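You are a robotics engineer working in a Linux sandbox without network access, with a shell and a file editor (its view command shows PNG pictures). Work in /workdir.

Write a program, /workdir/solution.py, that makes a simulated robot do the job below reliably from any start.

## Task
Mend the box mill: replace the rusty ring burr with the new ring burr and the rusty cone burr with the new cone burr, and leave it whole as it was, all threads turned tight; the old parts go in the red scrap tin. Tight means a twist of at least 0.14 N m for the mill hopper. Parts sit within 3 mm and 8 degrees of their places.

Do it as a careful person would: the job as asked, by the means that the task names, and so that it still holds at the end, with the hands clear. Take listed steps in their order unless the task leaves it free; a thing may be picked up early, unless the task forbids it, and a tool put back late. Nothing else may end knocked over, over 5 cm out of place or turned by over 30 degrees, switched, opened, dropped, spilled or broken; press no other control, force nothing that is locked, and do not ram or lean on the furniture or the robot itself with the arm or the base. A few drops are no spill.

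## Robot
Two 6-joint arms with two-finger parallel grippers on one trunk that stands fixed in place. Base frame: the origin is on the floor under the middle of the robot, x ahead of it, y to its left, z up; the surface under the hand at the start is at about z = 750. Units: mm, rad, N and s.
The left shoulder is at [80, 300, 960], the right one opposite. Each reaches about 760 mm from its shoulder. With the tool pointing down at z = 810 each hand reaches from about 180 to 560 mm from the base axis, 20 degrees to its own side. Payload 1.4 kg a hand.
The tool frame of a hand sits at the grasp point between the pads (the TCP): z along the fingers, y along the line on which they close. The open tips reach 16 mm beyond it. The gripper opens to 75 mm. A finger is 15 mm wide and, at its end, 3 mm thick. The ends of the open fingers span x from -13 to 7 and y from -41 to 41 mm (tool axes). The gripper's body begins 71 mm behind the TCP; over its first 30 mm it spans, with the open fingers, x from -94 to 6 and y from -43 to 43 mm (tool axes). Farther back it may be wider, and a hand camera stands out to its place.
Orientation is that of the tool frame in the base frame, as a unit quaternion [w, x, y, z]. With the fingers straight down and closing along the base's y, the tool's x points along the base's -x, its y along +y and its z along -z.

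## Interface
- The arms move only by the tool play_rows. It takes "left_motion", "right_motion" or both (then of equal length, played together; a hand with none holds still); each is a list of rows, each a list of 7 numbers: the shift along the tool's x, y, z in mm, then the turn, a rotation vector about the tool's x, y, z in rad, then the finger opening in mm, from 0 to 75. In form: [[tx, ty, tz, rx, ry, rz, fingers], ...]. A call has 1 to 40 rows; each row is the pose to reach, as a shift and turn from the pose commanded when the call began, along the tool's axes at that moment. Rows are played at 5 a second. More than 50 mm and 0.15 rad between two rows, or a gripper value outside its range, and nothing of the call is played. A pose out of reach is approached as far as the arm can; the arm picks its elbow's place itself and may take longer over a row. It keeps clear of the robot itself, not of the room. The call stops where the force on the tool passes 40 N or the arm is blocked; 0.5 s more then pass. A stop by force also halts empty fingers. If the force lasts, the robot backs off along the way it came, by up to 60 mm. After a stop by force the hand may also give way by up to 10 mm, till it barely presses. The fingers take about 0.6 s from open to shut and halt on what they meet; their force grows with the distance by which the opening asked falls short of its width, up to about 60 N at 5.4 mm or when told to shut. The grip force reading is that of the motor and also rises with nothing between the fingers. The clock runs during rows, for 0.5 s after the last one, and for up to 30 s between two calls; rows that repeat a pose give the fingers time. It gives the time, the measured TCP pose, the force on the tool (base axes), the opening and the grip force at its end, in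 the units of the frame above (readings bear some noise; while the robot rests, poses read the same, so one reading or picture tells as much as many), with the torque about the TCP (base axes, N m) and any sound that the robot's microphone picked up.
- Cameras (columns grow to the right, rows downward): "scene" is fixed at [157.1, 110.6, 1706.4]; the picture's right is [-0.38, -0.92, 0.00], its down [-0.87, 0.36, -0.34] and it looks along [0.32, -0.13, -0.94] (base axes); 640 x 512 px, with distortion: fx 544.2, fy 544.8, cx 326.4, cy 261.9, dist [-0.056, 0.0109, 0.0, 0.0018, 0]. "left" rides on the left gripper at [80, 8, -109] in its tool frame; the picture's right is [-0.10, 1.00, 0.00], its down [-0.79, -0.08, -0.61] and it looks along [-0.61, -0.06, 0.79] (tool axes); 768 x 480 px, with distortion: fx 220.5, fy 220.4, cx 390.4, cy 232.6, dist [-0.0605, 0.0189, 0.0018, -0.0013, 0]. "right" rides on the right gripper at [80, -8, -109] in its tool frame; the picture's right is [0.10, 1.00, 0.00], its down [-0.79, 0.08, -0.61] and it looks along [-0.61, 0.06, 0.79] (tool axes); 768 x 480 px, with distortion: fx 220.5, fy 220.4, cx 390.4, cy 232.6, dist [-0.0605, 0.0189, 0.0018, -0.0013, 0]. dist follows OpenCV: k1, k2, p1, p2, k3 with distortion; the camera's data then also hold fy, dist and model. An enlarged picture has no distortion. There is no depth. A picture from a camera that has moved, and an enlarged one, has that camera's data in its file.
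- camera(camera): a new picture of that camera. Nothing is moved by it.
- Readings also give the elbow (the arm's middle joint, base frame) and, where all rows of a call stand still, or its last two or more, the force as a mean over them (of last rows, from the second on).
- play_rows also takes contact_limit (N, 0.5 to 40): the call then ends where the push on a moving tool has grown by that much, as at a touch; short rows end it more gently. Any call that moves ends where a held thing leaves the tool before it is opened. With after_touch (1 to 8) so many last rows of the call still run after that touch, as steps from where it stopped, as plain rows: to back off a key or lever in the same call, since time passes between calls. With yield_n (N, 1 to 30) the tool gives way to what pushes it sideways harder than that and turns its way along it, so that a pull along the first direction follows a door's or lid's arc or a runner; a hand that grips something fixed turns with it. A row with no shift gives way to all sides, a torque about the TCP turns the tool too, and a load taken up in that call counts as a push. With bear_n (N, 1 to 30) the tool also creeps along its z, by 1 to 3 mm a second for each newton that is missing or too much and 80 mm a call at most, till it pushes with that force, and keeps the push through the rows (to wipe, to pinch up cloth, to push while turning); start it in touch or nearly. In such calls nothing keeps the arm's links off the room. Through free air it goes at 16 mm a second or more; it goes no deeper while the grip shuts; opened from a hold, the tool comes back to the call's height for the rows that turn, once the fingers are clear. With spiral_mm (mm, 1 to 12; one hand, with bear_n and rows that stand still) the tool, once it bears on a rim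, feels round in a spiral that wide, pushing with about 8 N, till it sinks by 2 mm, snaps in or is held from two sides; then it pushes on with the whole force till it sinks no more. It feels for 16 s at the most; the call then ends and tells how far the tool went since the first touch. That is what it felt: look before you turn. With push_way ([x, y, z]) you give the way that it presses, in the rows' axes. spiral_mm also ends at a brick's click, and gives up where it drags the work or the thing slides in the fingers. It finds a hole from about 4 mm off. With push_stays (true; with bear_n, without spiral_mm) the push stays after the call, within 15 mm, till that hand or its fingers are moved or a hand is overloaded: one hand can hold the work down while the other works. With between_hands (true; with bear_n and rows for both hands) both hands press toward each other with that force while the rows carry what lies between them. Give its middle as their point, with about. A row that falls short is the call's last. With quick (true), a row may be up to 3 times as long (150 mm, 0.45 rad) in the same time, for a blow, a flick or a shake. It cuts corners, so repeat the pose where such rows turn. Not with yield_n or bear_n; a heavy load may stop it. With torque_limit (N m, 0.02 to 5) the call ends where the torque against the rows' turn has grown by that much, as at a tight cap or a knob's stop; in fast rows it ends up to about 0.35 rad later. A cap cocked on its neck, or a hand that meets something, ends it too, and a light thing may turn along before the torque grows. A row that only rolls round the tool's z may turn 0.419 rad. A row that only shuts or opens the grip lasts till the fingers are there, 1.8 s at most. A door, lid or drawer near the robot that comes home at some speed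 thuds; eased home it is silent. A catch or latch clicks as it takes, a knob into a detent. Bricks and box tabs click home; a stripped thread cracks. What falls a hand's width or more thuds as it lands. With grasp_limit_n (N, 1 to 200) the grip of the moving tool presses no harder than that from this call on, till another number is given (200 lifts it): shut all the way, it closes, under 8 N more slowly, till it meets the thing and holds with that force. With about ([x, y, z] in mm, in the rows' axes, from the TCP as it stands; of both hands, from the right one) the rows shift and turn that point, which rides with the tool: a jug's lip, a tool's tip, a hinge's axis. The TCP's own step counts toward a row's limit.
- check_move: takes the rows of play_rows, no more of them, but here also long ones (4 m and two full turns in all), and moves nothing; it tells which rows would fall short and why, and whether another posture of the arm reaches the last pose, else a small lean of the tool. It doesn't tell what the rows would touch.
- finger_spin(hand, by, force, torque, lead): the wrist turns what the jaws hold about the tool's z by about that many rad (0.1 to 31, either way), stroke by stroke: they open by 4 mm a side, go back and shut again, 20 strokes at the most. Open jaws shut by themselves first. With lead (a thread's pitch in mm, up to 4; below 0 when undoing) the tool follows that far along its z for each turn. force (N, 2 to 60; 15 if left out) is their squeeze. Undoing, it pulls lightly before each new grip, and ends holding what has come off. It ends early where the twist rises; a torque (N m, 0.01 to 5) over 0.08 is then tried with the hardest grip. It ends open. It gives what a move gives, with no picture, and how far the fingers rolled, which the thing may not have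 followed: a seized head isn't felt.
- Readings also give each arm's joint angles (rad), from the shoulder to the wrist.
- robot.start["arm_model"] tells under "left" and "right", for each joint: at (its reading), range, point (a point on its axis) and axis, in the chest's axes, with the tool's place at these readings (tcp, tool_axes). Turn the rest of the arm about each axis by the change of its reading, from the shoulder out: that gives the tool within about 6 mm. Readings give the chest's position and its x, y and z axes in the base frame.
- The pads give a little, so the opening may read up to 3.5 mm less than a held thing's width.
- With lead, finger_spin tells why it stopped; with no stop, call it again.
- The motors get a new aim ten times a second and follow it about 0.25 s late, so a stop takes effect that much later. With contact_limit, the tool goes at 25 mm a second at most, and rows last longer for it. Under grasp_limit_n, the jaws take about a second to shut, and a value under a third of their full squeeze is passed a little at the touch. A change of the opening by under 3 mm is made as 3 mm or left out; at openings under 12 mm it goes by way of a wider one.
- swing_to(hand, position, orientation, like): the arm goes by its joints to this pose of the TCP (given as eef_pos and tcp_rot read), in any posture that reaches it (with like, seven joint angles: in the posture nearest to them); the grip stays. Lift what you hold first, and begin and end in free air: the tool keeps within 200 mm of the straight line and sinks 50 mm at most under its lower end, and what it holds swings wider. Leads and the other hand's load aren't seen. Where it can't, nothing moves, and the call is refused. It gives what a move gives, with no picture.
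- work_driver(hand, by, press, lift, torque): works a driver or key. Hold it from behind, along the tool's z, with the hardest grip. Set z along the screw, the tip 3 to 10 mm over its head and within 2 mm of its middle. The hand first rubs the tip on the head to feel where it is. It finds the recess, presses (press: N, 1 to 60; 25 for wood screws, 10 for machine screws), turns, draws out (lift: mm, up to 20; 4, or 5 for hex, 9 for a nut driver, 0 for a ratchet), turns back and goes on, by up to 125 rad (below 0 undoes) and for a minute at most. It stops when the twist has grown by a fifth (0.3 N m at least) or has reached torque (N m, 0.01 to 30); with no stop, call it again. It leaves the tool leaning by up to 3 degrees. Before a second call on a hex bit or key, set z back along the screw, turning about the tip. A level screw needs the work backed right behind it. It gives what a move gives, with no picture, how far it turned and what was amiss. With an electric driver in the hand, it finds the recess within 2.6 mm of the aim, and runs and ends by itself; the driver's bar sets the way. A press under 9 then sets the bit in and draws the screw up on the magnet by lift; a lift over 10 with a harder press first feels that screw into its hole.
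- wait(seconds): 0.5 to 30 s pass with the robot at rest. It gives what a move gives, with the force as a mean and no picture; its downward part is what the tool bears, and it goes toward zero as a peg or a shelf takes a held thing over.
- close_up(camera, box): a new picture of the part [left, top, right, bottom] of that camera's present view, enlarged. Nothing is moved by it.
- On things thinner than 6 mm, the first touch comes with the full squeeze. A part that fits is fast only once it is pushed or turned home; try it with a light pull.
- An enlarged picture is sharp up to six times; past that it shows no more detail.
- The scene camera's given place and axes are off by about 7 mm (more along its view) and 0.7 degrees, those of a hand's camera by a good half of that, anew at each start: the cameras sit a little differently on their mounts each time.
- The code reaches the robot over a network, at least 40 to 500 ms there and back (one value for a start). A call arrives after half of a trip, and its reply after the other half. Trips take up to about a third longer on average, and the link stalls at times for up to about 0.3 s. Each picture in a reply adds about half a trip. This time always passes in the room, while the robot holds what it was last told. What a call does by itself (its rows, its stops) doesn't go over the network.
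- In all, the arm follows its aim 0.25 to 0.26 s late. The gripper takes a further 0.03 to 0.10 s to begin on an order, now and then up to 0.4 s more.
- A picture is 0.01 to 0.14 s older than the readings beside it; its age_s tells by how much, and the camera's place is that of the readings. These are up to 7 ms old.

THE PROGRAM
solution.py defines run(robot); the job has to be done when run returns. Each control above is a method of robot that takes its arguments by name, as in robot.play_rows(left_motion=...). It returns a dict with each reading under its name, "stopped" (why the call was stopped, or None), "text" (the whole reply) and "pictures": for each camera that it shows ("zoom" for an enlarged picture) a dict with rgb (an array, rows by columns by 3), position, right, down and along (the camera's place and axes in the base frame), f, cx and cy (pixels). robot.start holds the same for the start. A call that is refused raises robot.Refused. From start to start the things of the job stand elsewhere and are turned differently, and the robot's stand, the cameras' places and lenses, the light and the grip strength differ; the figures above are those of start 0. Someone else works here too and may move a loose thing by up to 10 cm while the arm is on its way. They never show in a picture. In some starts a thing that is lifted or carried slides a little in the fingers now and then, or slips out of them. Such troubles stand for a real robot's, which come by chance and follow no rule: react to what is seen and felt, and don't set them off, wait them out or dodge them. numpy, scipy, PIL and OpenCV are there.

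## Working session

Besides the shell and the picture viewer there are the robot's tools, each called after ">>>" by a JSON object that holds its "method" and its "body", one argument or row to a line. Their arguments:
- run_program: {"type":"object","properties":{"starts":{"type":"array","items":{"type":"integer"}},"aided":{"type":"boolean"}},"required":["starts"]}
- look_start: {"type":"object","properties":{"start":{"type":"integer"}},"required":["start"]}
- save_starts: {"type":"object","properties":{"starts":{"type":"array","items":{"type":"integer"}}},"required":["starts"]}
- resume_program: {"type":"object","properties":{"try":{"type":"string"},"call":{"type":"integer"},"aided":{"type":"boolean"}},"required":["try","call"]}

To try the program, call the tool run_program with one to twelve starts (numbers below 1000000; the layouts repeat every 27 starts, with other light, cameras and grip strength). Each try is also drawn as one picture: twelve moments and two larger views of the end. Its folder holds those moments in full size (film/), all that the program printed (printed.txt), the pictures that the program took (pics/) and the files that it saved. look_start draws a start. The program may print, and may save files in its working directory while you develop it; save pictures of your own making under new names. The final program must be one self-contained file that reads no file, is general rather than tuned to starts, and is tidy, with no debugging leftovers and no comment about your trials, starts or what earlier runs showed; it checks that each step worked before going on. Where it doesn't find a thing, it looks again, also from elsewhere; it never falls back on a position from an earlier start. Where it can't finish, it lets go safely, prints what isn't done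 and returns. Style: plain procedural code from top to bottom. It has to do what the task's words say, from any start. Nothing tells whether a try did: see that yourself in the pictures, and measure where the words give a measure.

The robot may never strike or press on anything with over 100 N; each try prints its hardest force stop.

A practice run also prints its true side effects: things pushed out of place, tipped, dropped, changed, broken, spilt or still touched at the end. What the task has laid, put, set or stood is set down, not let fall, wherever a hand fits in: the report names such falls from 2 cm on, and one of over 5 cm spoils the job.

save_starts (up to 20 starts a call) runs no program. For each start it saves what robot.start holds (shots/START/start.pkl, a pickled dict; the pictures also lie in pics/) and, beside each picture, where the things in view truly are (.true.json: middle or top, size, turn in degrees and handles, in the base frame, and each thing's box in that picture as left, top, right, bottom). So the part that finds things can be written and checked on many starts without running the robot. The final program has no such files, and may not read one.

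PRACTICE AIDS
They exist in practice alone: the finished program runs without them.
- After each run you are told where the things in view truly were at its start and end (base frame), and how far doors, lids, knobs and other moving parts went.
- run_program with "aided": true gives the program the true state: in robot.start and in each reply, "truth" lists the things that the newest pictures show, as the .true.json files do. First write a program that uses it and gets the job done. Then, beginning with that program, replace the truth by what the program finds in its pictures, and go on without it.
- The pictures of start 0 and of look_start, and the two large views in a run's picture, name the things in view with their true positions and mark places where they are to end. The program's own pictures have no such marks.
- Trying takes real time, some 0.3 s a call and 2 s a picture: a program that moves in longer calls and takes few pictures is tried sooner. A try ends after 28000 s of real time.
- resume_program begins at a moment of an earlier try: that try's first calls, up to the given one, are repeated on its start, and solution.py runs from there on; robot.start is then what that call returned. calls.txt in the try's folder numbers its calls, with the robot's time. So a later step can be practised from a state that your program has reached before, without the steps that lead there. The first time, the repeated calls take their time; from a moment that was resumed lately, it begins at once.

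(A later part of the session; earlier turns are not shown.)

View /workdir/v.png

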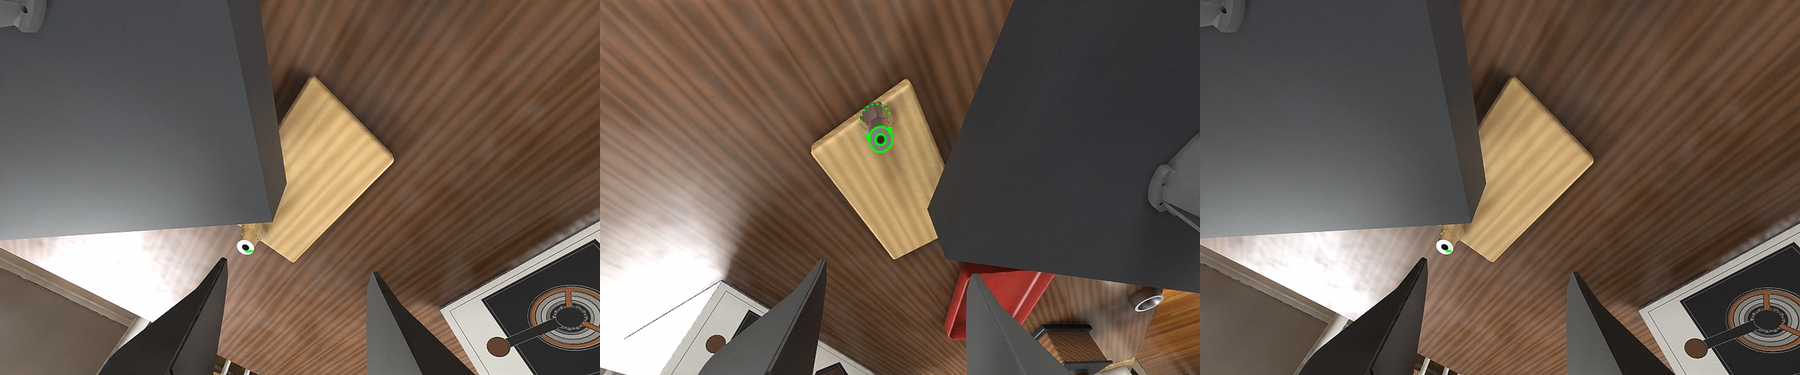

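>>> {"method": "run_program", "body": {
  "starts": [55,57,61,63,64,65,66,68,70,71,73,74],
  "aided": true
}}

```text
start 55: the program crashed; ended at 119 s after 46 calls; force stops 0; side effects: none; picture: runs/027_start55/film.png
truly, at the start (base frame, mm): box mill middle [482.0, 287.0, 826.0], turned -77.0 degrees; new ring burr middle [514.0, -95.0, 776.0], turned 161.0 degrees; new cone burr middle [446.0, -210.0, 783.0], turned -4.0 degrees; mill hopper middle [482.0, 287.0, 860.0], turned -77.0 degrees; mill crank middle [490.0, 253.0, 906.0], turned -77.0 degrees; rusty ring burr middle [482.0, 287.0, 845.0], turned -77.0 degrees; rusty cone burr middle [482.0, 287.0, 852.0], turned -77.0 degrees; red scrap tin top [489.0, 39.0, 754.0], turned -172.0 degrees; spares board middle [488.0, -150.0, 758.0], turned -90.0 degrees; blue gym shorts middle [420.0, 748.0, 785.0], its own corners (two of the hem, then the upper outer ends) [[451.0, 791.0, 755.0], [353.0, 771.0, 755.0], [354.0, 809.0, 774.0], [430.0, 858.0, 756.0]], the middle of its top edge [334.0, 746.0, 807.0], 21% lying open; shallow washing basket middle [410.0, 740.0, 772.0], turned 0.0 degrees; red scrap tin middle [489.0, 39.0, 764.0], turned -172.0 degrees
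truly, at the end (base frame, mm): box mill middle [482.0, 287.0, 826.0], turned -77.0 degrees; new ring burr middle [514.0, -95.0, 776.0], turned 161.0 degrees; new cone burr middle [446.0, -210.0, 783.0], turned -4.0 degrees; mill hopper middle [482.0, 287.0, 860.0], turned -77.0 degrees; mill crank middle [490.0, 253.0, 906.0], turned -77.0 degrees; rusty ring burr middle [482.0, 287.0, 845.0], turned -77.0 degrees; rusty cone burr middle [482.0, 287.0, 852.0], turned -77.0 degrees; red scrap tin top [489.0, 39.0, 754.0], turned -172.0 degrees; spares board middle [488.0, -150.0, 758.0], turned -90.0 degrees; red scrap tin middle [489.0, 39.0, 764.0], turned -172.0 degrees; box mill leaflet middle [805.0, 64.0, 883.0], turned -91.0 degrees; blue gym shorts middle [420.0, 748.0, 785.0], its own corners (two of the hem, then the upper outer ends) [[451.0, 791.0, 755.0], [353.0, 771.0, 755.0], [354.0, 809.0, 774.0], [430.0, 858.0, 756.0]], the middle of its top edge [334.0, 746.0, 807.0], 21% lying open; shallow washing basket middle [410.0, 740.0, 772.0], turned 0.0 degrees
Traceback (most recent call last):
  File "solution.py", line 26, in run
    core.run(Logged(robot))
    ~~~~~~~~^^^^^^^^^^^^^^^
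  File "/workdir/src/j_run.py", line 124, in run
    if not persist(*step):
           ~~~~~~~^^^^^^^
  File "solution.py", line 24, in p2
    def p2(*a): S['step']=S['robot'].n;return persist(*a)
                                              ~~~~~~~^^^^
  File "/workdir/src/j_run.py", line 79, in persist
    step(*arguments)
    ~~~~^^^^^^^^^^^^
  File "/workdir/src/i_work.py", line 172, in bring
    search(name)
    ~~~~~~^^^^^^
  File "/workdir/src/g_see.py", line 283, in search
    results += [(likely + score, pose)] * (score > sure and likely + score > sure + 0.55)
               ~~~~~~~~~~~~~~~~~~~~~~~~~^~~~~~~~~~~~~~~~~~~~~~~~~~~~~~~~~~~~~~~~~~~~~~~~~
TypeError: can't multiply sequence by non-int of type 'numpy.bool'

start 57: the program crashed; ended at 137 s after 60 calls; force stops 0; side effects: none; picture: runs/027_start57/film.png
truly, at the start (base frame, mm): box mill middle [549.0, 174.0, 826.0], turned -145.0 degrees; new ring burr middle [516.0, -193.0, 776.0], turned 178.0 degrees; new cone burr middle [454.0, -273.0, 783.0], turned -63.0 degrees; mill hopper middle [549.0, 174.0, 860.0], turned -145.0 degrees; mill crank middle [521.0, 154.0, 906.0], turned -145.0 degrees; rusty ring burr middle [549.0, 174.0, 845.0], turned -145.0 degrees; rusty cone burr middle [549.0, 174.0, 852.0], turned -145.0 degrees; red scrap tin top [442.0, -61.0, 754.0], turned 54.0 degrees; spares board middle [488.0, -250.0, 758.0], turned -90.0 degrees; red scrap tin middle [442.0, -61.0, 764.0], turned 54.0 degrees; shallow washing basket middle [410.0, 640.0, 772.0], turned 0.0 degrees; blue gym shorts middle [420.0, 648.0, 785.0], its own corners (two of the hem, then the upper outer ends) [[451.0, 691.0, 755.0], [353.0, 671.0, 755.0], [354.0, 709.0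, 774.0], [430.0, 758.0, 756.0]], the middle of its top edge [334.0, 646.0, 807.0], 21% lying open
truly, at the end (base frame, mm): box mill middle [549.0, 174.0, 826.0], turned -145.0 degrees; new ring burr middle [516.0, -193.0, 776.0], turned 178.0 degrees; new cone burr middle [454.0, -273.0, 783.0], turned -63.0 degrees; mill hopper middle [549.0, 174.0, 860.0], turned -145.0 degrees; mill crank middle [521.0, 154.0, 906.0], turned -145.0 degrees; rusty ring burr middle [549.0, 174.0, 845.0], turned -145.0 degrees; rusty cone burr middle [549.0, 174.0, 852.0], turned -145.0 degrees; red scrap tin top [442.0, -61.0, 754.0], turned 54.0 degrees; spares board middle [488.0, -250.0, 758.0], turned -90.0 degrees; red scrap tin middle [442.0, -61.0, 764.0], turned 54.0 degrees; blue gym shorts middle [420.0, 648.0, 785.0], its own corners (two of the hem, then the upper outer ends) [[451.0, 691.0, 755.0], [353.0, 671.0, 755.0], [354.0, 709.0, 774.0], [430.0, 758.0, 756.0]], the middle of its top edge [334.0, 646.0, 807.0], 21% lying open; box mill leaflet middle [810.0, -50.0, 883.0], turned -90.0 degrees; shallow washing basket middle [410.0, 640.0, 772.0], turned 0.0 degrees
Traceback (most recent call last):
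  File "solution.py", line 26, in run
    core.run(Logged(robot))
    ~~~~~~~~^^^^^^^^^^^^^^^
  File "/workdir/src/j_run.py", line 124, in run
    if not persist(*step):
           ~~~~~~~^^^^^^^
  File "solution.py", line 24, in p2
    def p2(*a): S['step']=S['robot'].n;return persist(*a)
                                              ~~~~~~~^^^^
  File "/workdir/src/j_run.py", line 79, in persist
    step(*arguments)
    ~~~~^^^^^^^^^^^^
  File "/workdir/src/i_work.py", line 172, in bring
    search(name)
    ~~~~~~^^^^^^
  File "/workdir/src/g_see.py", line 283, in search
    results += [(likely + score, pose)] * (score > sure and likely + score > sure + 0.55)
               ~~~~~~~~~~~~~~~~~~~~~~~~~^~~~~~~~~~~~~~~~~~~~~~~~~~~~~~~~~~~~~~~~~~~~~~~~~
TypeError: can't multiply sequence by non-int of type 'numpy.bool'

start 61: the program crashed; ended at 92 s after 50 calls; force stops 0; side effects: none; picture: runs/027_start61/film.png
truly, at the start (base frame, mm): box mill middle [443.0, 236.0, 826.0], turned -76.0 degrees; new ring burr middle [472.0, -187.0, 776.0], turned -5.0 degrees; new cone burr middle [452.0, -133.0, 783.0], turned -4.0 degrees; mill hopper middle [443.0, 236.0, 860.0], turned -76.0 degrees; mill crank middle [452.0, 203.0, 906.0], turned -76.0 degrees; rusty ring burr middle [443.0, 236.0, 845.0], turned -76.0 degrees; rusty cone burr middle [443.0, 236.0, 852.0], turned -76.0 degrees; red scrap tin top [456.0, -26.0, 754.0], turned 165.0 degrees; spares board middle [488.0, -200.0, 758.0], turned -90.0 degrees; red scrap tin middle [456.0, -26.0, 764.0], turned 165.0 degrees; shallow washing basket middle [410.0, 690.0, 772.0], turned 0.0 degrees; blue gym shorts middle [420.0, 698.0, 785.0], its own corners (two of the hem,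 then the upper outer ends) [[451.0, 741.0, 755.0], [353.0, 721.0, 755.0], [354.0, 759.0, 774.0], [430.0, 808.0, 756.0]], the middle of its top edge [334.0, 696.0, 807.0], 21% lying open
truly, at the end (base frame, mm): box mill middle [443.0, 236.0, 826.0], turned -76.0 degrees; new ring burr middle [472.0, -187.0, 776.0], turned -5.0 degrees; new cone burr middle [452.0, -133.0, 783.0], turned -4.0 degrees; mill hopper middle [443.0, 236.0, 860.0], turned -76.0 degrees; mill crank middle [452.0, 203.0, 906.0], turned -76.0 degrees; rusty ring burr middle [443.0, 236.0, 845.0], turned -76.0 degrees; rusty cone burr middle [443.0, 236.0, 852.0], turned -76.0 degrees; red scrap tin top [456.0, -26.0, 754.0], turned 165.0 degrees; spares board middle [488.0, -200.0, 758.0], turned -90.0 degrees; red scrap tin middle [456.0, -26.0, 764.0], turned 165.0 degrees; blue gym shorts middle [420.0, 698.0, 785.0], its own corners (two of the hem, then the upper outer ends) [[451.0, 741.0, 755.0], [353.0, 721.0, 755.0], [354.0, 759.0, 774.0], [430.0, 808.0, 756.0]], the middle of its top edge [334.0, 696.0, 807.0], 21% lying open; shallow washing basket middle [410.0, 690.0, 772.0], turned 0.0 degrees; box mill leaflet middle [810.0, 0.0, 883.0], turned -90.0 degrees
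Traceback (most recent call last):
  File "solution.py", line 26, in run
    core.run(Logged(robot))
    ~~~~~~~~^^^^^^^^^^^^^^^
  File "/workdir/src/j_run.py", line 124, in run
    if not persist(*step):
           ~~~~~~~^^^^^^^
  File "solution.py", line 24, in p2
    def p2(*a): S['step']=S['robot'].n;return persist(*a)
                                              ~~~~~~~^^^^
  File "/workdir/src/j_run.py", line 79, in persist
    step(*arguments)
    ~~~~^^^^^^^^^^^^
  File "/workdir/src/i_work.py", line 172, in bring
    search(name)
    ~~~~~~^^^^^^
  File "/workdir/src/g_see.py", line 283, in search
    results += [(likely + score, pose)] * (score > sure and likely + score > sure + 0.55)
               ~~~~~~~~~~~~~~~~~~~~~~~~~^~~~~~~~~~~~~~~~~~~~~~~~~~~~~~~~~~~~~~~~~~~~~~~~~
TypeError: can't multiply sequence by non-int of type 'numpy.bool'

start 63: the program crashed; ended at 94 s after 45 calls; force stops 0; side effects: none; picture: runs/027_start63/film.png
truly, at the start (base frame, mm): box mill middle [431.0, 229.0, 826.0], turned -53.0 degrees; new ring burr middle [480.0, -145.0, 776.0], turned 44.0 degrees; new cone burr middle [452.0, -226.0, 783.0], turned -103.0 degrees; mill hopper middle [431.0, 229.0, 860.0], turned -53.0 degrees; mill crank middle [451.0, 201.0, 906.0], turned -53.0 degrees; rusty ring burr middle [431.0, 229.0, 845.0], turned -53.0 degrees; rusty cone burr middle [431.0, 229.0, 852.0], turned -53.0 degrees; red scrap tin top [468.0, 2.0, 754.0], turned 37.0 degrees; spares board middle [438.0, -200.0, 758.0], turned -90.0 degrees; red scrap tin middle [468.0, 2.0, 764.0], turned 37.0 degrees; shallow washing basket middle [360.0, 690.0, 772.0], turned 0.0 degrees; blue gym shorts middle [370.0, 698.0, 785.0], its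 own corners (two of the hem, then the upper outer ends) [[401.0, 741.0, 755.0], [303.0, 721.0, 755.0], [304.0, 759.0, 774.0], [380.0, 808.0, 756.0]], the middle of its top edge [284.0, 696.0, 807.0], 21% lying open
truly, at the end (base frame, mm): box mill middle [431.0, 229.0, 826.0], turned -53.0 degrees; new ring burr middle [480.0, -145.0, 776.0], turned 44.0 degrees; new cone burr middle [452.0, -226.0, 783.0], turned -103.0 degrees; mill hopper middle [431.0, 229.0, 860.0], turned -53.0 degrees; mill crank middle [451.0, 201.0, 906.0], turned -53.0 degrees; rusty ring burr middle [431.0, 229.0, 845.0], turned -53.0 degrees; rusty cone burr middle [431.0, 229.0, 852.0], turned -53.0 degrees; red scrap tin top [468.0, 2.0, 754.0], turned 37.0 degrees; spares board middle [438.0, -200.0, 758.0], turned -90.0 degrees; red scrap tin middle [468.0, 2.0, 764.0], turned 37.0 degrees; box mill leaflet middle [760.0, 0.0, 883.0], turned -90.0 degrees; blue gym shorts middle [370.0, 698.0, 785.0], its own corners (two of the hem, then the upper outer ends) [[401.0, 741.0, 755.0], [303.0, 721.0, 755.0], [304.0, 759.0, 774.0], [380.0, 808.0, 756.0]], the middle of its top edge [284.0, 696.0, 807.0], 21% lying open; shallow washing basket middle [360.0, 690.0, 772.0], turned 0.0 degrees
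Traceback (most recent call last):
  File "solution.py", line 26, in run
    core.run(Logged(robot))
    ~~~~~~~~^^^^^^^^^^^^^^^
  File "/workdir/src/j_run.py", line 124, in run
    if not persist(*step):
           ~~~~~~~^^^^^^^
  File "solution.py", line 24, in p2
    def p2(*a): S['step']=S['robot'].n;return persist(*a)
                                              ~~~~~~~^^^^
  File "/workdir/src/j_run.py", line 79, in persist
    step(*arguments)
    ~~~~^^^^^^^^^^^^
  File "/workdir/src/i_work.py", line 172, in bring
    search(name)
    ~~~~~~^^^^^^
  File "/workdir/src/g_see.py", line 283, in search
    results += [(likely + score, pose)] * (score > sure and likely + score > sure + 0.55)
               ~~~~~~~~~~~~~~~~~~~~~~~~~^~~~~~~~~~~~~~~~~~~~~~~~~~~~~~~~~~~~~~~~~~~~~~~~~
TypeError: can't multiply sequence by non-int of type 'numpy.bool'

start 64: the program crashed; ended at 116 s after 53 calls; force stops 0; side effects: none; picture: runs/027_start64/film.png
truly, at the start (base frame, mm): box mill middle [487.0, 251.0, 826.0], turned -78.0 degrees; new ring burr middle [484.0, -140.0, 770.0], turned -171.0 degrees; new cone burr middle [505.0, -267.0, 783.0], turned 96.0 degrees; mill hopper middle [487.0, 251.0, 860.0], turned -78.0 degrees; mill crank middle [494.0, 217.0, 906.0], turned -78.0 degrees; rusty ring burr middle [487.0, 251.0, 845.0], turned -78.0 degrees; rusty cone burr middle [487.0, 251.0, 852.0], turned -78.0 degrees; red scrap tin top [621.0, -3.0, 754.0], turned -97.0 degrees; spares board middle [538.0, -200.0, 758.0], turned -90.0 degrees; red scrap tin middle [621.0, -3.0, 764.0], turned -97.0 degrees; shallow washing basket middle [460.0, 690.0, 772.0], turned 0.0 degrees; blue gym shorts middle [470.0, 698.0, 785.0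], its own corners (two of the hem, then the upper outer ends) [[501.0, 741.0, 755.0], [403.0, 721.0, 755.0], [404.0, 759.0, 774.0], [480.0, 808.0, 756.0]], the middle of its top edge [384.0, 696.0, 807.0], 21% lying open
truly, at the end (base frame, mm): box mill middle [487.0, 251.0, 826.0], turned -78.0 degrees; new ring burr middle [484.0, -140.0, 770.0], turned -171.0 degrees; new cone burr middle [505.0, -267.0, 783.0], turned 96.0 degrees; mill hopper middle [487.0, 251.0, 860.0], turned -78.0 degrees; mill crank middle [494.0, 217.0, 906.0], turned -78.0 degrees; rusty ring burr middle [487.0, 251.0, 845.0], turned -78.0 degrees; rusty cone burr middle [487.0, 251.0, 852.0], turned -78.0 degrees; red scrap tin top [621.0, -3.0, 754.0], turned -97.0 degrees; spares board middle [538.0, -200.0, 758.0], turned -90.0 degrees; red scrap tin middle [621.0, -3.0, 764.0], turned -97.0 degrees; blue gym shorts middle [470.0, 698.0, 785.0], its own corners (two of the hem, then the upper outer ends) [[501.0, 741.0, 755.0], [403.0, 721.0, 755.0], [404.0, 759.0, 774.0], [480.0, 808.0, 756.0]], the middle of its top edge [384.0, 696.0, 807.0], 21% lying open; shallow washing basket middle [460.0, 690.0, 772.0], turned 0.0 degrees; box mill leaflet middle [856.0, -83.0, 883.0], turned -90.0 degrees
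Traceback (most recent call last):
  File "solution.py", line 26, in run
    core.run(Logged(robot))
    ~~~~~~~~^^^^^^^^^^^^^^^
  File "/workdir/src/j_run.py", line 124, in run
    if not persist(*step):
           ~~~~~~~^^^^^^^
  File "solution.py", line 24, in p2
    def p2(*a): S['step']=S['robot'].n;return persist(*a)
                                              ~~~~~~~^^^^
  File "/workdir/src/j_run.py", line 79, in persist
    step(*arguments)
    ~~~~^^^^^^^^^^^^
  File "/workdir/src/i_work.py", line 172, in bring
    search(name)
    ~~~~~~^^^^^^
  File "/workdir/src/g_see.py", line 283, in search
    results += [(likely + score, pose)] * (score > sure and likely + score > sure + 0.55)
               ~~~~~~~~~~~~~~~~~~~~~~~~~^~~~~~~~~~~~~~~~~~~~~~~~~~~~~~~~~~~~~~~~~~~~~~~~~
TypeError: can't multiply sequence by non-int of type 'numpy.bool'

start 65: the program crashed; ended at 101 s after 46 calls; force stops 0; side effects: none; picture: runs/027_start65/film.png
truly, at the start (base frame, mm): box mill middle [453.0, 400.0, 826.0], turned -135.0 degrees; new ring burr middle [475.0, -180.0, 771.0], turned -71.0 degrees; new cone burr middle [567.0, -42.0, 759.0], turned 76.0 degrees; mill hopper middle [453.0, 400.0, 860.0], turned -135.0 degrees; mill crank middle [428.0, 375.0, 906.0], turned -135.0 degrees; rusty ring burr middle [453.0, 400.0, 845.0], turned -135.0 degrees; rusty cone burr middle [453.0, 400.0, 852.0], turned -135.0 degrees; red scrap tin top [499.0, 91.0, 754.0], turned 172.0 degrees; spares board middle [488.0, -100.0, 758.0], turned -90.0 degrees; shallow washing basket middle [410.0, 790.0, 772.0], turned 0.0 degrees; blue gym shorts middle [420.0, 798.0, 785.0], its own corners (two of the hem, then the upper outer ends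) [[451.0, 841.0, 755.0], [353.0, 821.0, 755.0], [354.0, 859.0, 774.0], [430.0, 908.0, 756.0]], the middle of its top edge [334.0, 796.0, 807.0], 21% lying open; red scrap tin middle [499.0, 91.0, 764.0], turned 172.0 degrees
truly, at the end (base frame, mm): box mill middle [453.0, 400.0, 826.0], turned -135.0 degrees; new ring burr middle [475.0, -180.0, 771.0], turned -71.0 degrees; new cone burr middle [567.0, -42.0, 759.0], turned 76.0 degrees; mill hopper middle [453.0, 400.0, 860.0], turned -135.0 degrees; mill crank middle [428.0, 375.0, 906.0], turned -135.0 degrees; rusty ring burr middle [453.0, 400.0, 845.0], turned -135.0 degrees; rusty cone burr middle [453.0, 400.0, 852.0], turned -135.0 degrees; red scrap tin top [499.0, 91.0, 754.0], turned 172.0 degrees; spares board middle [488.0, -100.0, 758.0], turned -90.0 degrees; red scrap tin middle [499.0, 91.0, 764.0], turned 172.0 degrees; blue gym shorts middle [420.0, 798.0, 785.0], its own corners (two of the hem, then the upper outer ends) [[451.0, 841.0, 755.0], [353.0, 821.0, 755.0], [354.0, 859.0, 774.0], [430.0, 908.0, 756.0]], the middle of its top edge [334.0, 796.0, 807.0], 21% lying open; shallow washing basket middle [410.0, 790.0, 772.0], turned 0.0 degrees; box mill leaflet middle [810.0, 100.0, 883.0], turned -90.0 degrees
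Traceback (most recent call last):
  File "solution.py", line 26, in run
    core.run(Logged(robot))
    ~~~~~~~~^^^^^^^^^^^^^^^
  File "/workdir/src/j_run.py", line 124, in run
    if not persist(*step):
           ~~~~~~~^^^^^^^
  File "solution.py", line 24, in p2
    def p2(*a): S['step']=S['robot'].n;return persist(*a)
                                              ~~~~~~~^^^^
  File "/workdir/src/j_run.py", line 79, in persist
    step(*arguments)
    ~~~~^^^^^^^^^^^^
  File "/workdir/src/i_work.py", line 172, in bring
    search(name)
    ~~~~~~^^^^^^
  File "/workdir/src/g_see.py", line 283, in search
    results += [(likely + score, pose)] * (score > sure and likely + score > sure + 0.55)
               ~~~~~~~~~~~~~~~~~~~~~~~~~^~~~~~~~~~~~~~~~~~~~~~~~~~~~~~~~~~~~~~~~~~~~~~~~~
TypeError: can't multiply sequence by non-int of type 'numpy.bool'

start 66: the program crashed; ended at 87 s after 45 calls; force stops 0; side effects: none; picture: runs/027_start66/film.png
truly, at the start (base frame, mm): box mill middle [485.0, 191.0, 826.0], turned -68.0 degrees; new ring burr middle [457.0, -222.0, 776.0], turned -42.0 degrees; new cone burr middle [488.0, -285.0, 783.0], turned 0.0 degrees; mill hopper middle [485.0, 191.0, 860.0], turned -68.0 degrees; mill crank middle [498.0, 159.0, 906.0], turned -68.0 degrees; rusty ring burr middle [485.0, 191.0, 845.0], turned -68.0 degrees; rusty cone burr middle [485.0, 191.0, 852.0], turned -68.0 degrees; red scrap tin top [484.0, -16.0, 754.0], turned 36.0 degrees; spares board middle [488.0, -250.0, 758.0], turned -90.0 degrees; red scrap tin middle [484.0, -16.0, 764.0], turned 36.0 degrees; shallow washing basket middle [410.0, 640.0, 772.0], turned 0.0 degrees; blue gym shorts middle [420.0, 648.0, 785.0],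 its own corners (two of the hem, then the upper outer ends) [[451.0, 691.0, 755.0], [353.0, 671.0, 755.0], [354.0, 709.0, 774.0], [430.0, 758.0, 756.0]], the middle of its top edge [334.0, 646.0, 807.0], 21% lying open
truly, at the end (base frame, mm): box mill middle [485.0, 191.0, 826.0], turned -68.0 degrees; new ring burr middle [457.0, -222.0, 776.0], turned -42.0 degrees; new cone burr middle [488.0, -285.0, 783.0], turned 0.0 degrees; mill hopper middle [485.0, 191.0, 860.0], turned -68.0 degrees; mill crank middle [498.0, 159.0, 906.0], turned -68.0 degrees; rusty ring burr middle [485.0, 191.0, 845.0], turned -68.0 degrees; rusty cone burr middle [485.0, 191.0, 852.0], turned -68.0 degrees; red scrap tin top [484.0, -16.0, 754.0], turned 36.0 degrees; spares board middle [488.0, -250.0, 758.0], turned -90.0 degrees; red scrap tin middle [484.0, -16.0, 764.0], turned 36.0 degrees; blue gym shorts middle [420.0, 648.0, 785.0], its own corners (two of the hem, then the upper outer ends) [[451.0, 691.0, 755.0], [353.0, 671.0, 755.0], [354.0, 709.0, 774.0], [430.0, 758.0, 756.0]], the middle of its top edge [334.0, 646.0, 807.0], 21% lying open; shallow washing basket middle [410.0, 640.0, 772.0], turned 0.0 degrees; box mill leaflet middle [810.0, -50.0, 883.0], turned -90.0 degrees
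Traceback (most recent call last):
  File "solution.py", line 26, in run
    core.run(Logged(robot))
    ~~~~~~~~^^^^^^^^^^^^^^^
  File "/workdir/src/j_run.py", line 124, in run
    if not persist(*step):
           ~~~~~~~^^^^^^^
  File "solution.py", line 24, in p2
    def p2(*a): S['step']=S['robot'].n;return persist(*a)
                                              ~~~~~~~^^^^
  File "/workdir/src/j_run.py", line 79, in persist
    step(*arguments)
    ~~~~^^^^^^^^^^^^
  File "/workdir/src/i_work.py", line 172, in bring
    search(name)
    ~~~~~~^^^^^^
  File "/workdir/src/g_see.py", line 283, in search
    results += [(likely + score, pose)] * (score > sure and likely + score > sure + 0.55)
               ~~~~~~~~~~~~~~~~~~~~~~~~~^~~~~~~~~~~~~~~~~~~~~~~~~~~~~~~~~~~~~~~~~~~~~~~~~
TypeError: can't multiply sequence by non-int of type 'numpy.bool'

start 68: the program crashed; ended at 110 s after 52 calls; force stops 0; side effects: none; picture: runs/027_start68/film.png
truly, at the start (base frame, mm): box mill middle [512.0, 204.0, 826.0], turned -64.0 degrees; new ring burr middle [529.0, -302.0, 776.0], turned -19.0 degrees; new cone burr middle [407.0, -188.0, 759.0], turned -76.0 degrees; mill hopper middle [512.0, 204.0, 860.0], turned -64.0 degrees; mill crank middle [528.0, 173.0, 906.0], turned -64.0 degrees; rusty ring burr middle [512.0, 204.0, 845.0], turned -64.0 degrees; rusty cone burr middle [512.0, 204.0, 852.0], turned -64.0 degrees; red scrap tin top [561.0, -1.0, 754.0], turned -39.0 degrees; spares board middle [488.0, -250.0, 758.0], turned -90.0 degrees; red scrap tin middle [561.0, -1.0, 764.0], turned -39.0 degrees; shallow washing basket middle [410.0, 640.0, 772.0], turned 0.0 degrees; blue gym shorts middle [420.0, 648.0, 785.0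], its own corners (two of the hem, then the upper outer ends) [[451.0, 691.0, 755.0], [353.0, 671.0, 755.0], [354.0, 709.0, 774.0], [430.0, 758.0, 756.0]], the middle of its top edge [334.0, 646.0, 807.0], 21% lying open
truly, at the end (base frame, mm): box mill middle [512.0, 204.0, 826.0], turned -64.0 degrees; new ring burr middle [529.0, -302.0, 776.0], turned -19.0 degrees; new cone burr middle [407.0, -188.0, 759.0], turned -76.0 degrees; mill hopper middle [512.0, 204.0, 860.0], turned -64.0 degrees; mill crank middle [528.0, 173.0, 906.0], turned -64.0 degrees; rusty ring burr middle [512.0, 204.0, 845.0], turned -64.0 degrees; rusty cone burr middle [512.0, 204.0, 852.0], turned -64.0 degrees; red scrap tin top [561.0, -1.0, 754.0], turned -39.0 degrees; spares board middle [488.0, -250.0, 758.0], turned -90.0 degrees; blue gym shorts middle [420.0, 648.0, 785.0], its own corners (two of the hem, then the upper outer ends) [[451.0, 691.0, 755.0], [353.0, 671.0, 755.0], [354.0, 709.0, 774.0], [430.0, 758.0, 756.0]], the middle of its top edge [334.0, 646.0, 807.0], 21% lying open; red scrap tin middle [561.0, -1.0, 764.0], turned -39.0 degrees; shallow washing basket middle [410.0, 640.0, 772.0], turned 0.0 degrees; box mill leaflet middle [810.0, -50.0, 883.0], turned -90.0 degrees
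Traceback (most recent call last):
  File "solution.py", line 26, in run
    core.run(Logged(robot))
    ~~~~~~~~^^^^^^^^^^^^^^^
  File "/workdir/src/j_run.py", line 124, in run
    if not persist(*step):
           ~~~~~~~^^^^^^^
  File "solution.py", line 24, in p2
    def p2(*a): S['step']=S['robot'].n;return persist(*a)
                                              ~~~~~~~^^^^
  File "/workdir/src/j_run.py", line 79, in persist
    step(*arguments)
    ~~~~^^^^^^^^^^^^
  File "/workdir/src/i_work.py", line 172, in bring
    search(name)
    ~~~~~~^^^^^^
  File "/workdir/src/g_see.py", line 283, in search
    results += [(likely + score, pose)] * (score > sure and likely + score > sure + 0.55)
               ~~~~~~~~~~~~~~~~~~~~~~~~~^~~~~~~~~~~~~~~~~~~~~~~~~~~~~~~~~~~~~~~~~~~~~~~~~
TypeError: can't multiply sequence by non-int of type 'numpy.bool'

start 70: the program crashed; ended at 107 s after 55 calls; force stops 0; side effects: none; picture: runs/027_start70/film.png
truly, at the start (base frame, mm): box mill middle [454.0, 183.0, 826.0], turned -97.0 degrees; new ring burr middle [445.0, -215.0, 776.0], turned -165.0 degrees; new cone burr middle [411.0, -276.0, 759.0], turned -107.0 degrees; mill hopper middle [454.0, 183.0, 860.0], turned -97.0 degrees; mill crank middle [449.0, 149.0, 906.0], turned -97.0 degrees; rusty cone burr middle [454.0, 183.0, 852.0], turned -97.0 degrees; red scrap tin top [550.0, -51.0, 754.0], turned -48.0 degrees; spares board middle [488.0, -250.0, 758.0], turned -90.0 degrees; red scrap tin middle [550.0, -51.0, 764.0], turned -48.0 degrees; shallow washing basket middle [410.0, 640.0, 772.0], turned 0.0 degrees; blue gym shorts middle [420.0, 648.0, 785.0], its own corners (two of the hem, then the upper outer ends) [[451.0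, 691.0, 755.0], [353.0, 671.0, 755.0], [354.0, 709.0, 774.0], [430.0, 758.0, 756.0]], the middle of its top edge [334.0, 646.0, 807.0], 21% lying open
truly, at the end (base frame, mm): box mill middle [454.0, 183.0, 826.0], turned -97.0 degrees; new ring burr middle [445.0, -215.0, 776.0], turned -165.0 degrees; new cone burr middle [411.0, -276.0, 759.0], turned -107.0 degrees; mill hopper middle [454.0, 183.0, 860.0], turned -97.0 degrees; mill crank middle [449.0, 149.0, 906.0], turned -97.0 degrees; rusty cone burr middle [454.0, 183.0, 852.0], turned -97.0 degrees; red scrap tin top [550.0, -51.0, 754.0], turned -48.0 degrees; spares board middle [488.0, -250.0, 758.0], turned -90.0 degrees; red scrap tin middle [550.0, -51.0, 764.0], turned -48.0 degrees; blue gym shorts middle [420.0, 648.0, 785.0], its own corners (two of the hem, then the upper outer ends) [[451.0, 691.0, 755.0], [353.0, 671.0, 755.0], [354.0, 709.0, 774.0], [430.0, 758.0, 756.0]], the middle of its top edge [334.0, 646.0, 807.0], 21% lying open; shallow washing basket middle [410.0, 640.0, 772.0], turned 0.0 degrees; box mill leaflet middle [810.0, -50.0, 883.0], turned -90.0 degrees
Traceback (most recent call last):
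  File "solution.py", line 26, in run
    core.run(Logged(robot))
    ~~~~~~~~^^^^^^^^^^^^^^^
  File "/workdir/src/j_run.py", line 124, in run
    if not persist(*step):
           ~~~~~~~^^^^^^^
  File "solution.py", line 24, in p2
    def p2(*a): S['step']=S['robot'].n;return persist(*a)
                                              ~~~~~~~^^^^
  File "/workdir/src/j_run.py", line 79, in persist
    step(*arguments)
    ~~~~^^^^^^^^^^^^
  File "/workdir/src/i_work.py", line 172, in bring
    search(name)
    ~~~~~~^^^^^^
  File "/workdir/src/g_see.py", line 283, in search
    results += [(likely + score, pose)] * (score > sure and likely + score > sure + 0.55)
               ~~~~~~~~~~~~~~~~~~~~~~~~~^~~~~~~~~~~~~~~~~~~~~~~~~~~~~~~~~~~~~~~~~~~~~~~~~
TypeError: can't multiply sequence by non-int of type 'numpy.bool'

start 71: the program crashed; ended at 132 s after 61 calls; force stops 0; side effects: none; picture: runs/027_start71/film.png
truly, at the start (base frame, mm): box mill middle [496.0, 222.0, 826.0], turned -135.0 degrees; new ring burr middle [516.0, -121.0, 771.0], turned -39.0 degrees; new cone burr middle [507.0, -269.0, 783.0], turned 71.0 degrees; mill hopper middle [496.0, 222.0, 860.0], turned -135.0 degrees; mill crank middle [472.0, 197.0, 906.0], turned -135.0 degrees; rusty ring burr middle [496.0, 222.0, 845.0], turned -135.0 degrees; rusty cone burr middle [496.0, 222.0, 852.0], turned -135.0 degrees; red scrap tin top [499.0, 17.0, 754.0], turned 19.0 degrees; spares board middle [538.0, -200.0, 758.0], turned -90.0 degrees; red scrap tin middle [499.0, 17.0, 764.0], turned 19.0 degrees; shallow washing basket middle [460.0, 690.0, 772.0], turned 0.0 degrees; blue gym shorts middle [470.0, 698.0, 785.0], its own corners (two of the hem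, then the upper outer ends) [[501.0, 741.0, 755.0], [403.0, 721.0, 755.0], [404.0, 759.0, 774.0], [480.0, 808.0, 756.0]], the middle of its top edge [384.0, 696.0, 807.0], 21% lying open
truly, at the end (base frame, mm): box mill middle [496.0, 222.0, 826.0], turned -135.0 degrees; new ring burr middle [516.0, -121.0, 771.0], turned -39.0 degrees; new cone burr middle [507.0, -269.0, 783.0], turned 71.0 degrees; mill hopper middle [496.0, 222.0, 860.0], turned -135.0 degrees; mill crank middle [472.0, 197.0, 906.0], turned -135.0 degrees; rusty ring burr middle [496.0, 222.0, 845.0], turned -135.0 degrees; rusty cone burr middle [496.0, 222.0, 852.0], turned -135.0 degrees; red scrap tin top [499.0, 17.0, 754.0], turned 19.0 degrees; spares board middle [538.0, -200.0, 758.0], turned -90.0 degrees; red scrap tin middle [499.0, 17.0, 764.0], turned 19.0 degrees; box mill leaflet middle [856.0, -19.0, 883.0], turned -90.0 degrees; blue gym shorts middle [470.0, 698.0, 785.0], its own corners (two of the hem, then the upper outer ends) [[501.0, 741.0, 755.0], [403.0, 721.0, 755.0], [404.0, 759.0, 774.0], [480.0, 808.0, 756.0]], the middle of its top edge [384.0, 696.0, 807.0], 21% lying open; shallow washing basket middle [460.0, 690.0, 772.0], turned 0.0 degrees
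Traceback (most recent call last):
  File "solution.py", line 26, in run
    core.run(Logged(robot))
    ~~~~~~~~^^^^^^^^^^^^^^^
  File "/workdir/src/j_run.py", line 124, in run
    if not persist(*step):
           ~~~~~~~^^^^^^^
  File "solution.py", line 24, in p2
    def p2(*a): S['step']=S['robot'].n;return persist(*a)
                                              ~~~~~~~^^^^
  File "/workdir/src/j_run.py", line 79, in persist
    step(*arguments)
    ~~~~^^^^^^^^^^^^
  File "/workdir/src/i_work.py", line 172, in bring
    search(name)
    ~~~~~~^^^^^^
  File "/workdir/src/g_see.py", line 283, in search
    results += [(likely + score, pose)] * (score > sure and likely + score > sure + 0.55)
               ~~~~~~~~~~~~~~~~~~~~~~~~~^~~~~~~~~~~~~~~~~~~~~~~~~~~~~~~~~~~~~~~~~~~~~~~~~
TypeError: can't multiply sequence by non-int of type 'numpy.bool'

start 73: the program crashed; ended at 105 s after 45 calls; force stops 0; side effects: none; picture: runs/027_start73/film.png
truly, at the start (base frame, mm): box mill middle [478.0, 259.0, 826.0], turned -127.0 degrees; new ring burr middle [539.0, -190.0, 770.0], turned 174.0 degrees; new cone burr middle [453.0, -290.0, 783.0], turned -51.0 degrees; mill hopper middle [478.0, 259.0, 860.0], turned -127.0 degrees; mill crank middle [457.0, 231.0, 906.0], turned -127.0 degrees; rusty ring burr middle [478.0, 259.0, 845.0], turned -127.0 degrees; rusty cone burr middle [478.0, 259.0, 852.0], turned -127.0 degrees; red scrap tin top [467.0, -70.0, 754.0], turned 81.0 degrees; spares board middle [488.0, -250.0, 758.0], turned -90.0 degrees; blue gym shorts middle [420.0, 648.0, 785.0], its own corners (two of the hem, then the upper outer ends) [[451.0, 691.0, 755.0], [353.0, 671.0, 755.0], [354.0, 709.0, 774.0],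 [430.0, 758.0, 756.0]], the middle of its top edge [334.0, 646.0, 807.0], 21% lying open; shallow washing basket middle [410.0, 640.0, 772.0], turned 0.0 degrees; red scrap tin middle [467.0, -70.0, 764.0], turned 81.0 degrees
truly, at the end (base frame, mm): box mill middle [478.0, 259.0, 826.0], turned -127.0 degrees; new ring burr middle [539.0, -190.0, 770.0], turned 174.0 degrees; new cone burr middle [453.0, -290.0, 783.0], turned -51.0 degrees; mill hopper middle [478.0, 259.0, 860.0], turned -127.0 degrees; mill crank middle [457.0, 231.0, 906.0], turned -127.0 degrees; rusty ring burr middle [478.0, 259.0, 845.0], turned -127.0 degrees; rusty cone burr middle [478.0, 259.0, 852.0], turned -127.0 degrees; red scrap tin top [467.0, -70.0, 754.0], turned 81.0 degrees; spares board middle [488.0, -250.0, 758.0], turned -90.0 degrees; red scrap tin middle [467.0, -70.0, 764.0], turned 81.0 degrees; box mill leaflet middle [810.0, -50.0, 883.0], turned -90.0 degrees; blue gym shorts middle [420.0, 648.0, 785.0], its own corners (two of the hem, then the upper outer ends) [[451.0, 691.0, 755.0], [353.0, 671.0, 755.0], [354.0, 709.0, 774.0], [430.0, 758.0, 756.0]], the middle of its top edge [334.0, 646.0, 807.0], 21% lying open; shallow washing basket middle [410.0, 640.0, 772.0], turned 0.0 degrees
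Traceback (most recent call last):
  File "solution.py", line 26, in run
    core.run(Logged(robot))
    ~~~~~~~~^^^^^^^^^^^^^^^
  File "/workdir/src/j_run.py", line 124, in run
    if not persist(*step):
           ~~~~~~~^^^^^^^
  File "solution.py", line 24, in p2
    def p2(*a): S['step']=S['robot'].n;return persist(*a)
                                              ~~~~~~~^^^^
  File "/workdir/src/j_run.py", line 79, in persist
    step(*arguments)
    ~~~~^^^^^^^^^^^^
  File "/workdir/src/i_work.py", line 172, in bring
    search(name)
    ~~~~~~^^^^^^
  File "/workdir/src/g_see.py", line 283, in search
    results += [(likely + score, pose)] * (score > sure and likely + score > sure + 0.55)
               ~~~~~~~~~~~~~~~~~~~~~~~~~^~~~~~~~~~~~~~~~~~~~~~~~~~~~~~~~~~~~~~~~~~~~~~~~~
TypeError: can't multiply sequence by non-int of type 'numpy.bool'

start 74: the program crashed; ended at 128 s after 53 calls; force stops 0; side effects: none; picture: runs/027_start74/film.png
truly, at the start (base frame, mm): box mill middle [491.0, 297.0, 826.0], turned -81.0 degrees; new ring burr middle [461.0, -110.0, 776.0], turned -15.0 degrees; new cone burr middle [565.0, -94.0, 759.0], turned -70.0 degrees; mill hopper middle [491.0, 297.0, 860.0], turned -81.0 degrees; mill crank middle [496.0, 263.0, 906.0], turned -81.0 degrees; rusty ring burr middle [491.0, 297.0, 845.0], turned -81.0 degrees; rusty cone burr middle [491.0, 297.0, 852.0], turned -81.0 degrees; red scrap tin top [475.0, 41.0, 754.0], turned -131.0 degrees; spares board middle [488.0, -150.0, 758.0], turned -90.0 degrees; shallow washing basket middle [410.0, 740.0, 772.0], turned 0.0 degrees; blue gym shorts middle [420.0, 748.0, 785.0], its own corners (two of the hem, then the upper outer ends) [[451.0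, 791.0, 755.0], [353.0, 771.0, 755.0], [354.0, 809.0, 774.0], [430.0, 858.0, 756.0]], the middle of its top edge [334.0, 746.0, 807.0], 21% lying open; red scrap tin middle [475.0, 41.0, 764.0], turned -131.0 degrees
truly, at the end (base frame, mm): box mill middle [491.0, 297.0, 826.0], turned -81.0 degrees; new ring burr middle [461.0, -110.0, 776.0], turned -15.0 degrees; new cone burr middle [565.0, -94.0, 759.0], turned -70.0 degrees; mill hopper middle [491.0, 297.0, 860.0], turned -81.0 degrees; mill crank middle [496.0, 263.0, 906.0], turned -81.0 degrees; rusty ring burr middle [491.0, 297.0, 845.0], turned -81.0 degrees; rusty cone burr middle [491.0, 297.0, 852.0], turned -81.0 degrees; red scrap tin top [475.0, 41.0, 754.0], turned -131.0 degrees; spares board middle [488.0, -150.0, 758.0], turned -90.0 degrees; red scrap tin middle [475.0, 41.0, 764.0], turned -131.0 degrees; box mill leaflet middle [810.0, 50.0, 883.0], turned -90.0 degrees; blue gym shorts middle [420.0, 748.0, 785.0], its own corners (two of the hem, then the upper outer ends) [[451.0, 791.0, 755.0], [353.0, 771.0, 755.0], [354.0, 809.0, 774.0], [430.0, 858.0, 756.0]], the middle of its top edge [334.0, 746.0, 807.0], 21% lying open; shallow washing basket middle [410.0, 740.0, 772.0], turned 0.0 degrees
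Traceback (most recent call last):
  File "solution.py", line 26, in run
    core.run(Logged(robot))
    ~~~~~~~~^^^^^^^^^^^^^^^
  File "/workdir/src/j_run.py", line 124, in run
    if not persist(*step):
           ~~~~~~~^^^^^^^
  File "solution.py", line 24, in p2
    def p2(*a): S['step']=S['robot'].n;return persist(*a)
                                              ~~~~~~~^^^^
  File "/workdir/src/j_run.py", line 79, in persist
    step(*arguments)
    ~~~~^^^^^^^^^^^^
  File "/workdir/src/i_work.py", line 172, in bring
    search(name)
    ~~~~~~^^^^^^
  File "/workdir/src/g_see.py", line 283, in search
    results += [(likely + score, pose)] * (score > sure and likely + score > sure + 0.55)
               ~~~~~~~~~~~~~~~~~~~~~~~~~^~~~~~~~~~~~~~~~~~~~~~~~~~~~~~~~~~~~~~~~~~~~~~~~~
TypeError: can't multiply sequence by non-int of type 'numpy.bool'
```

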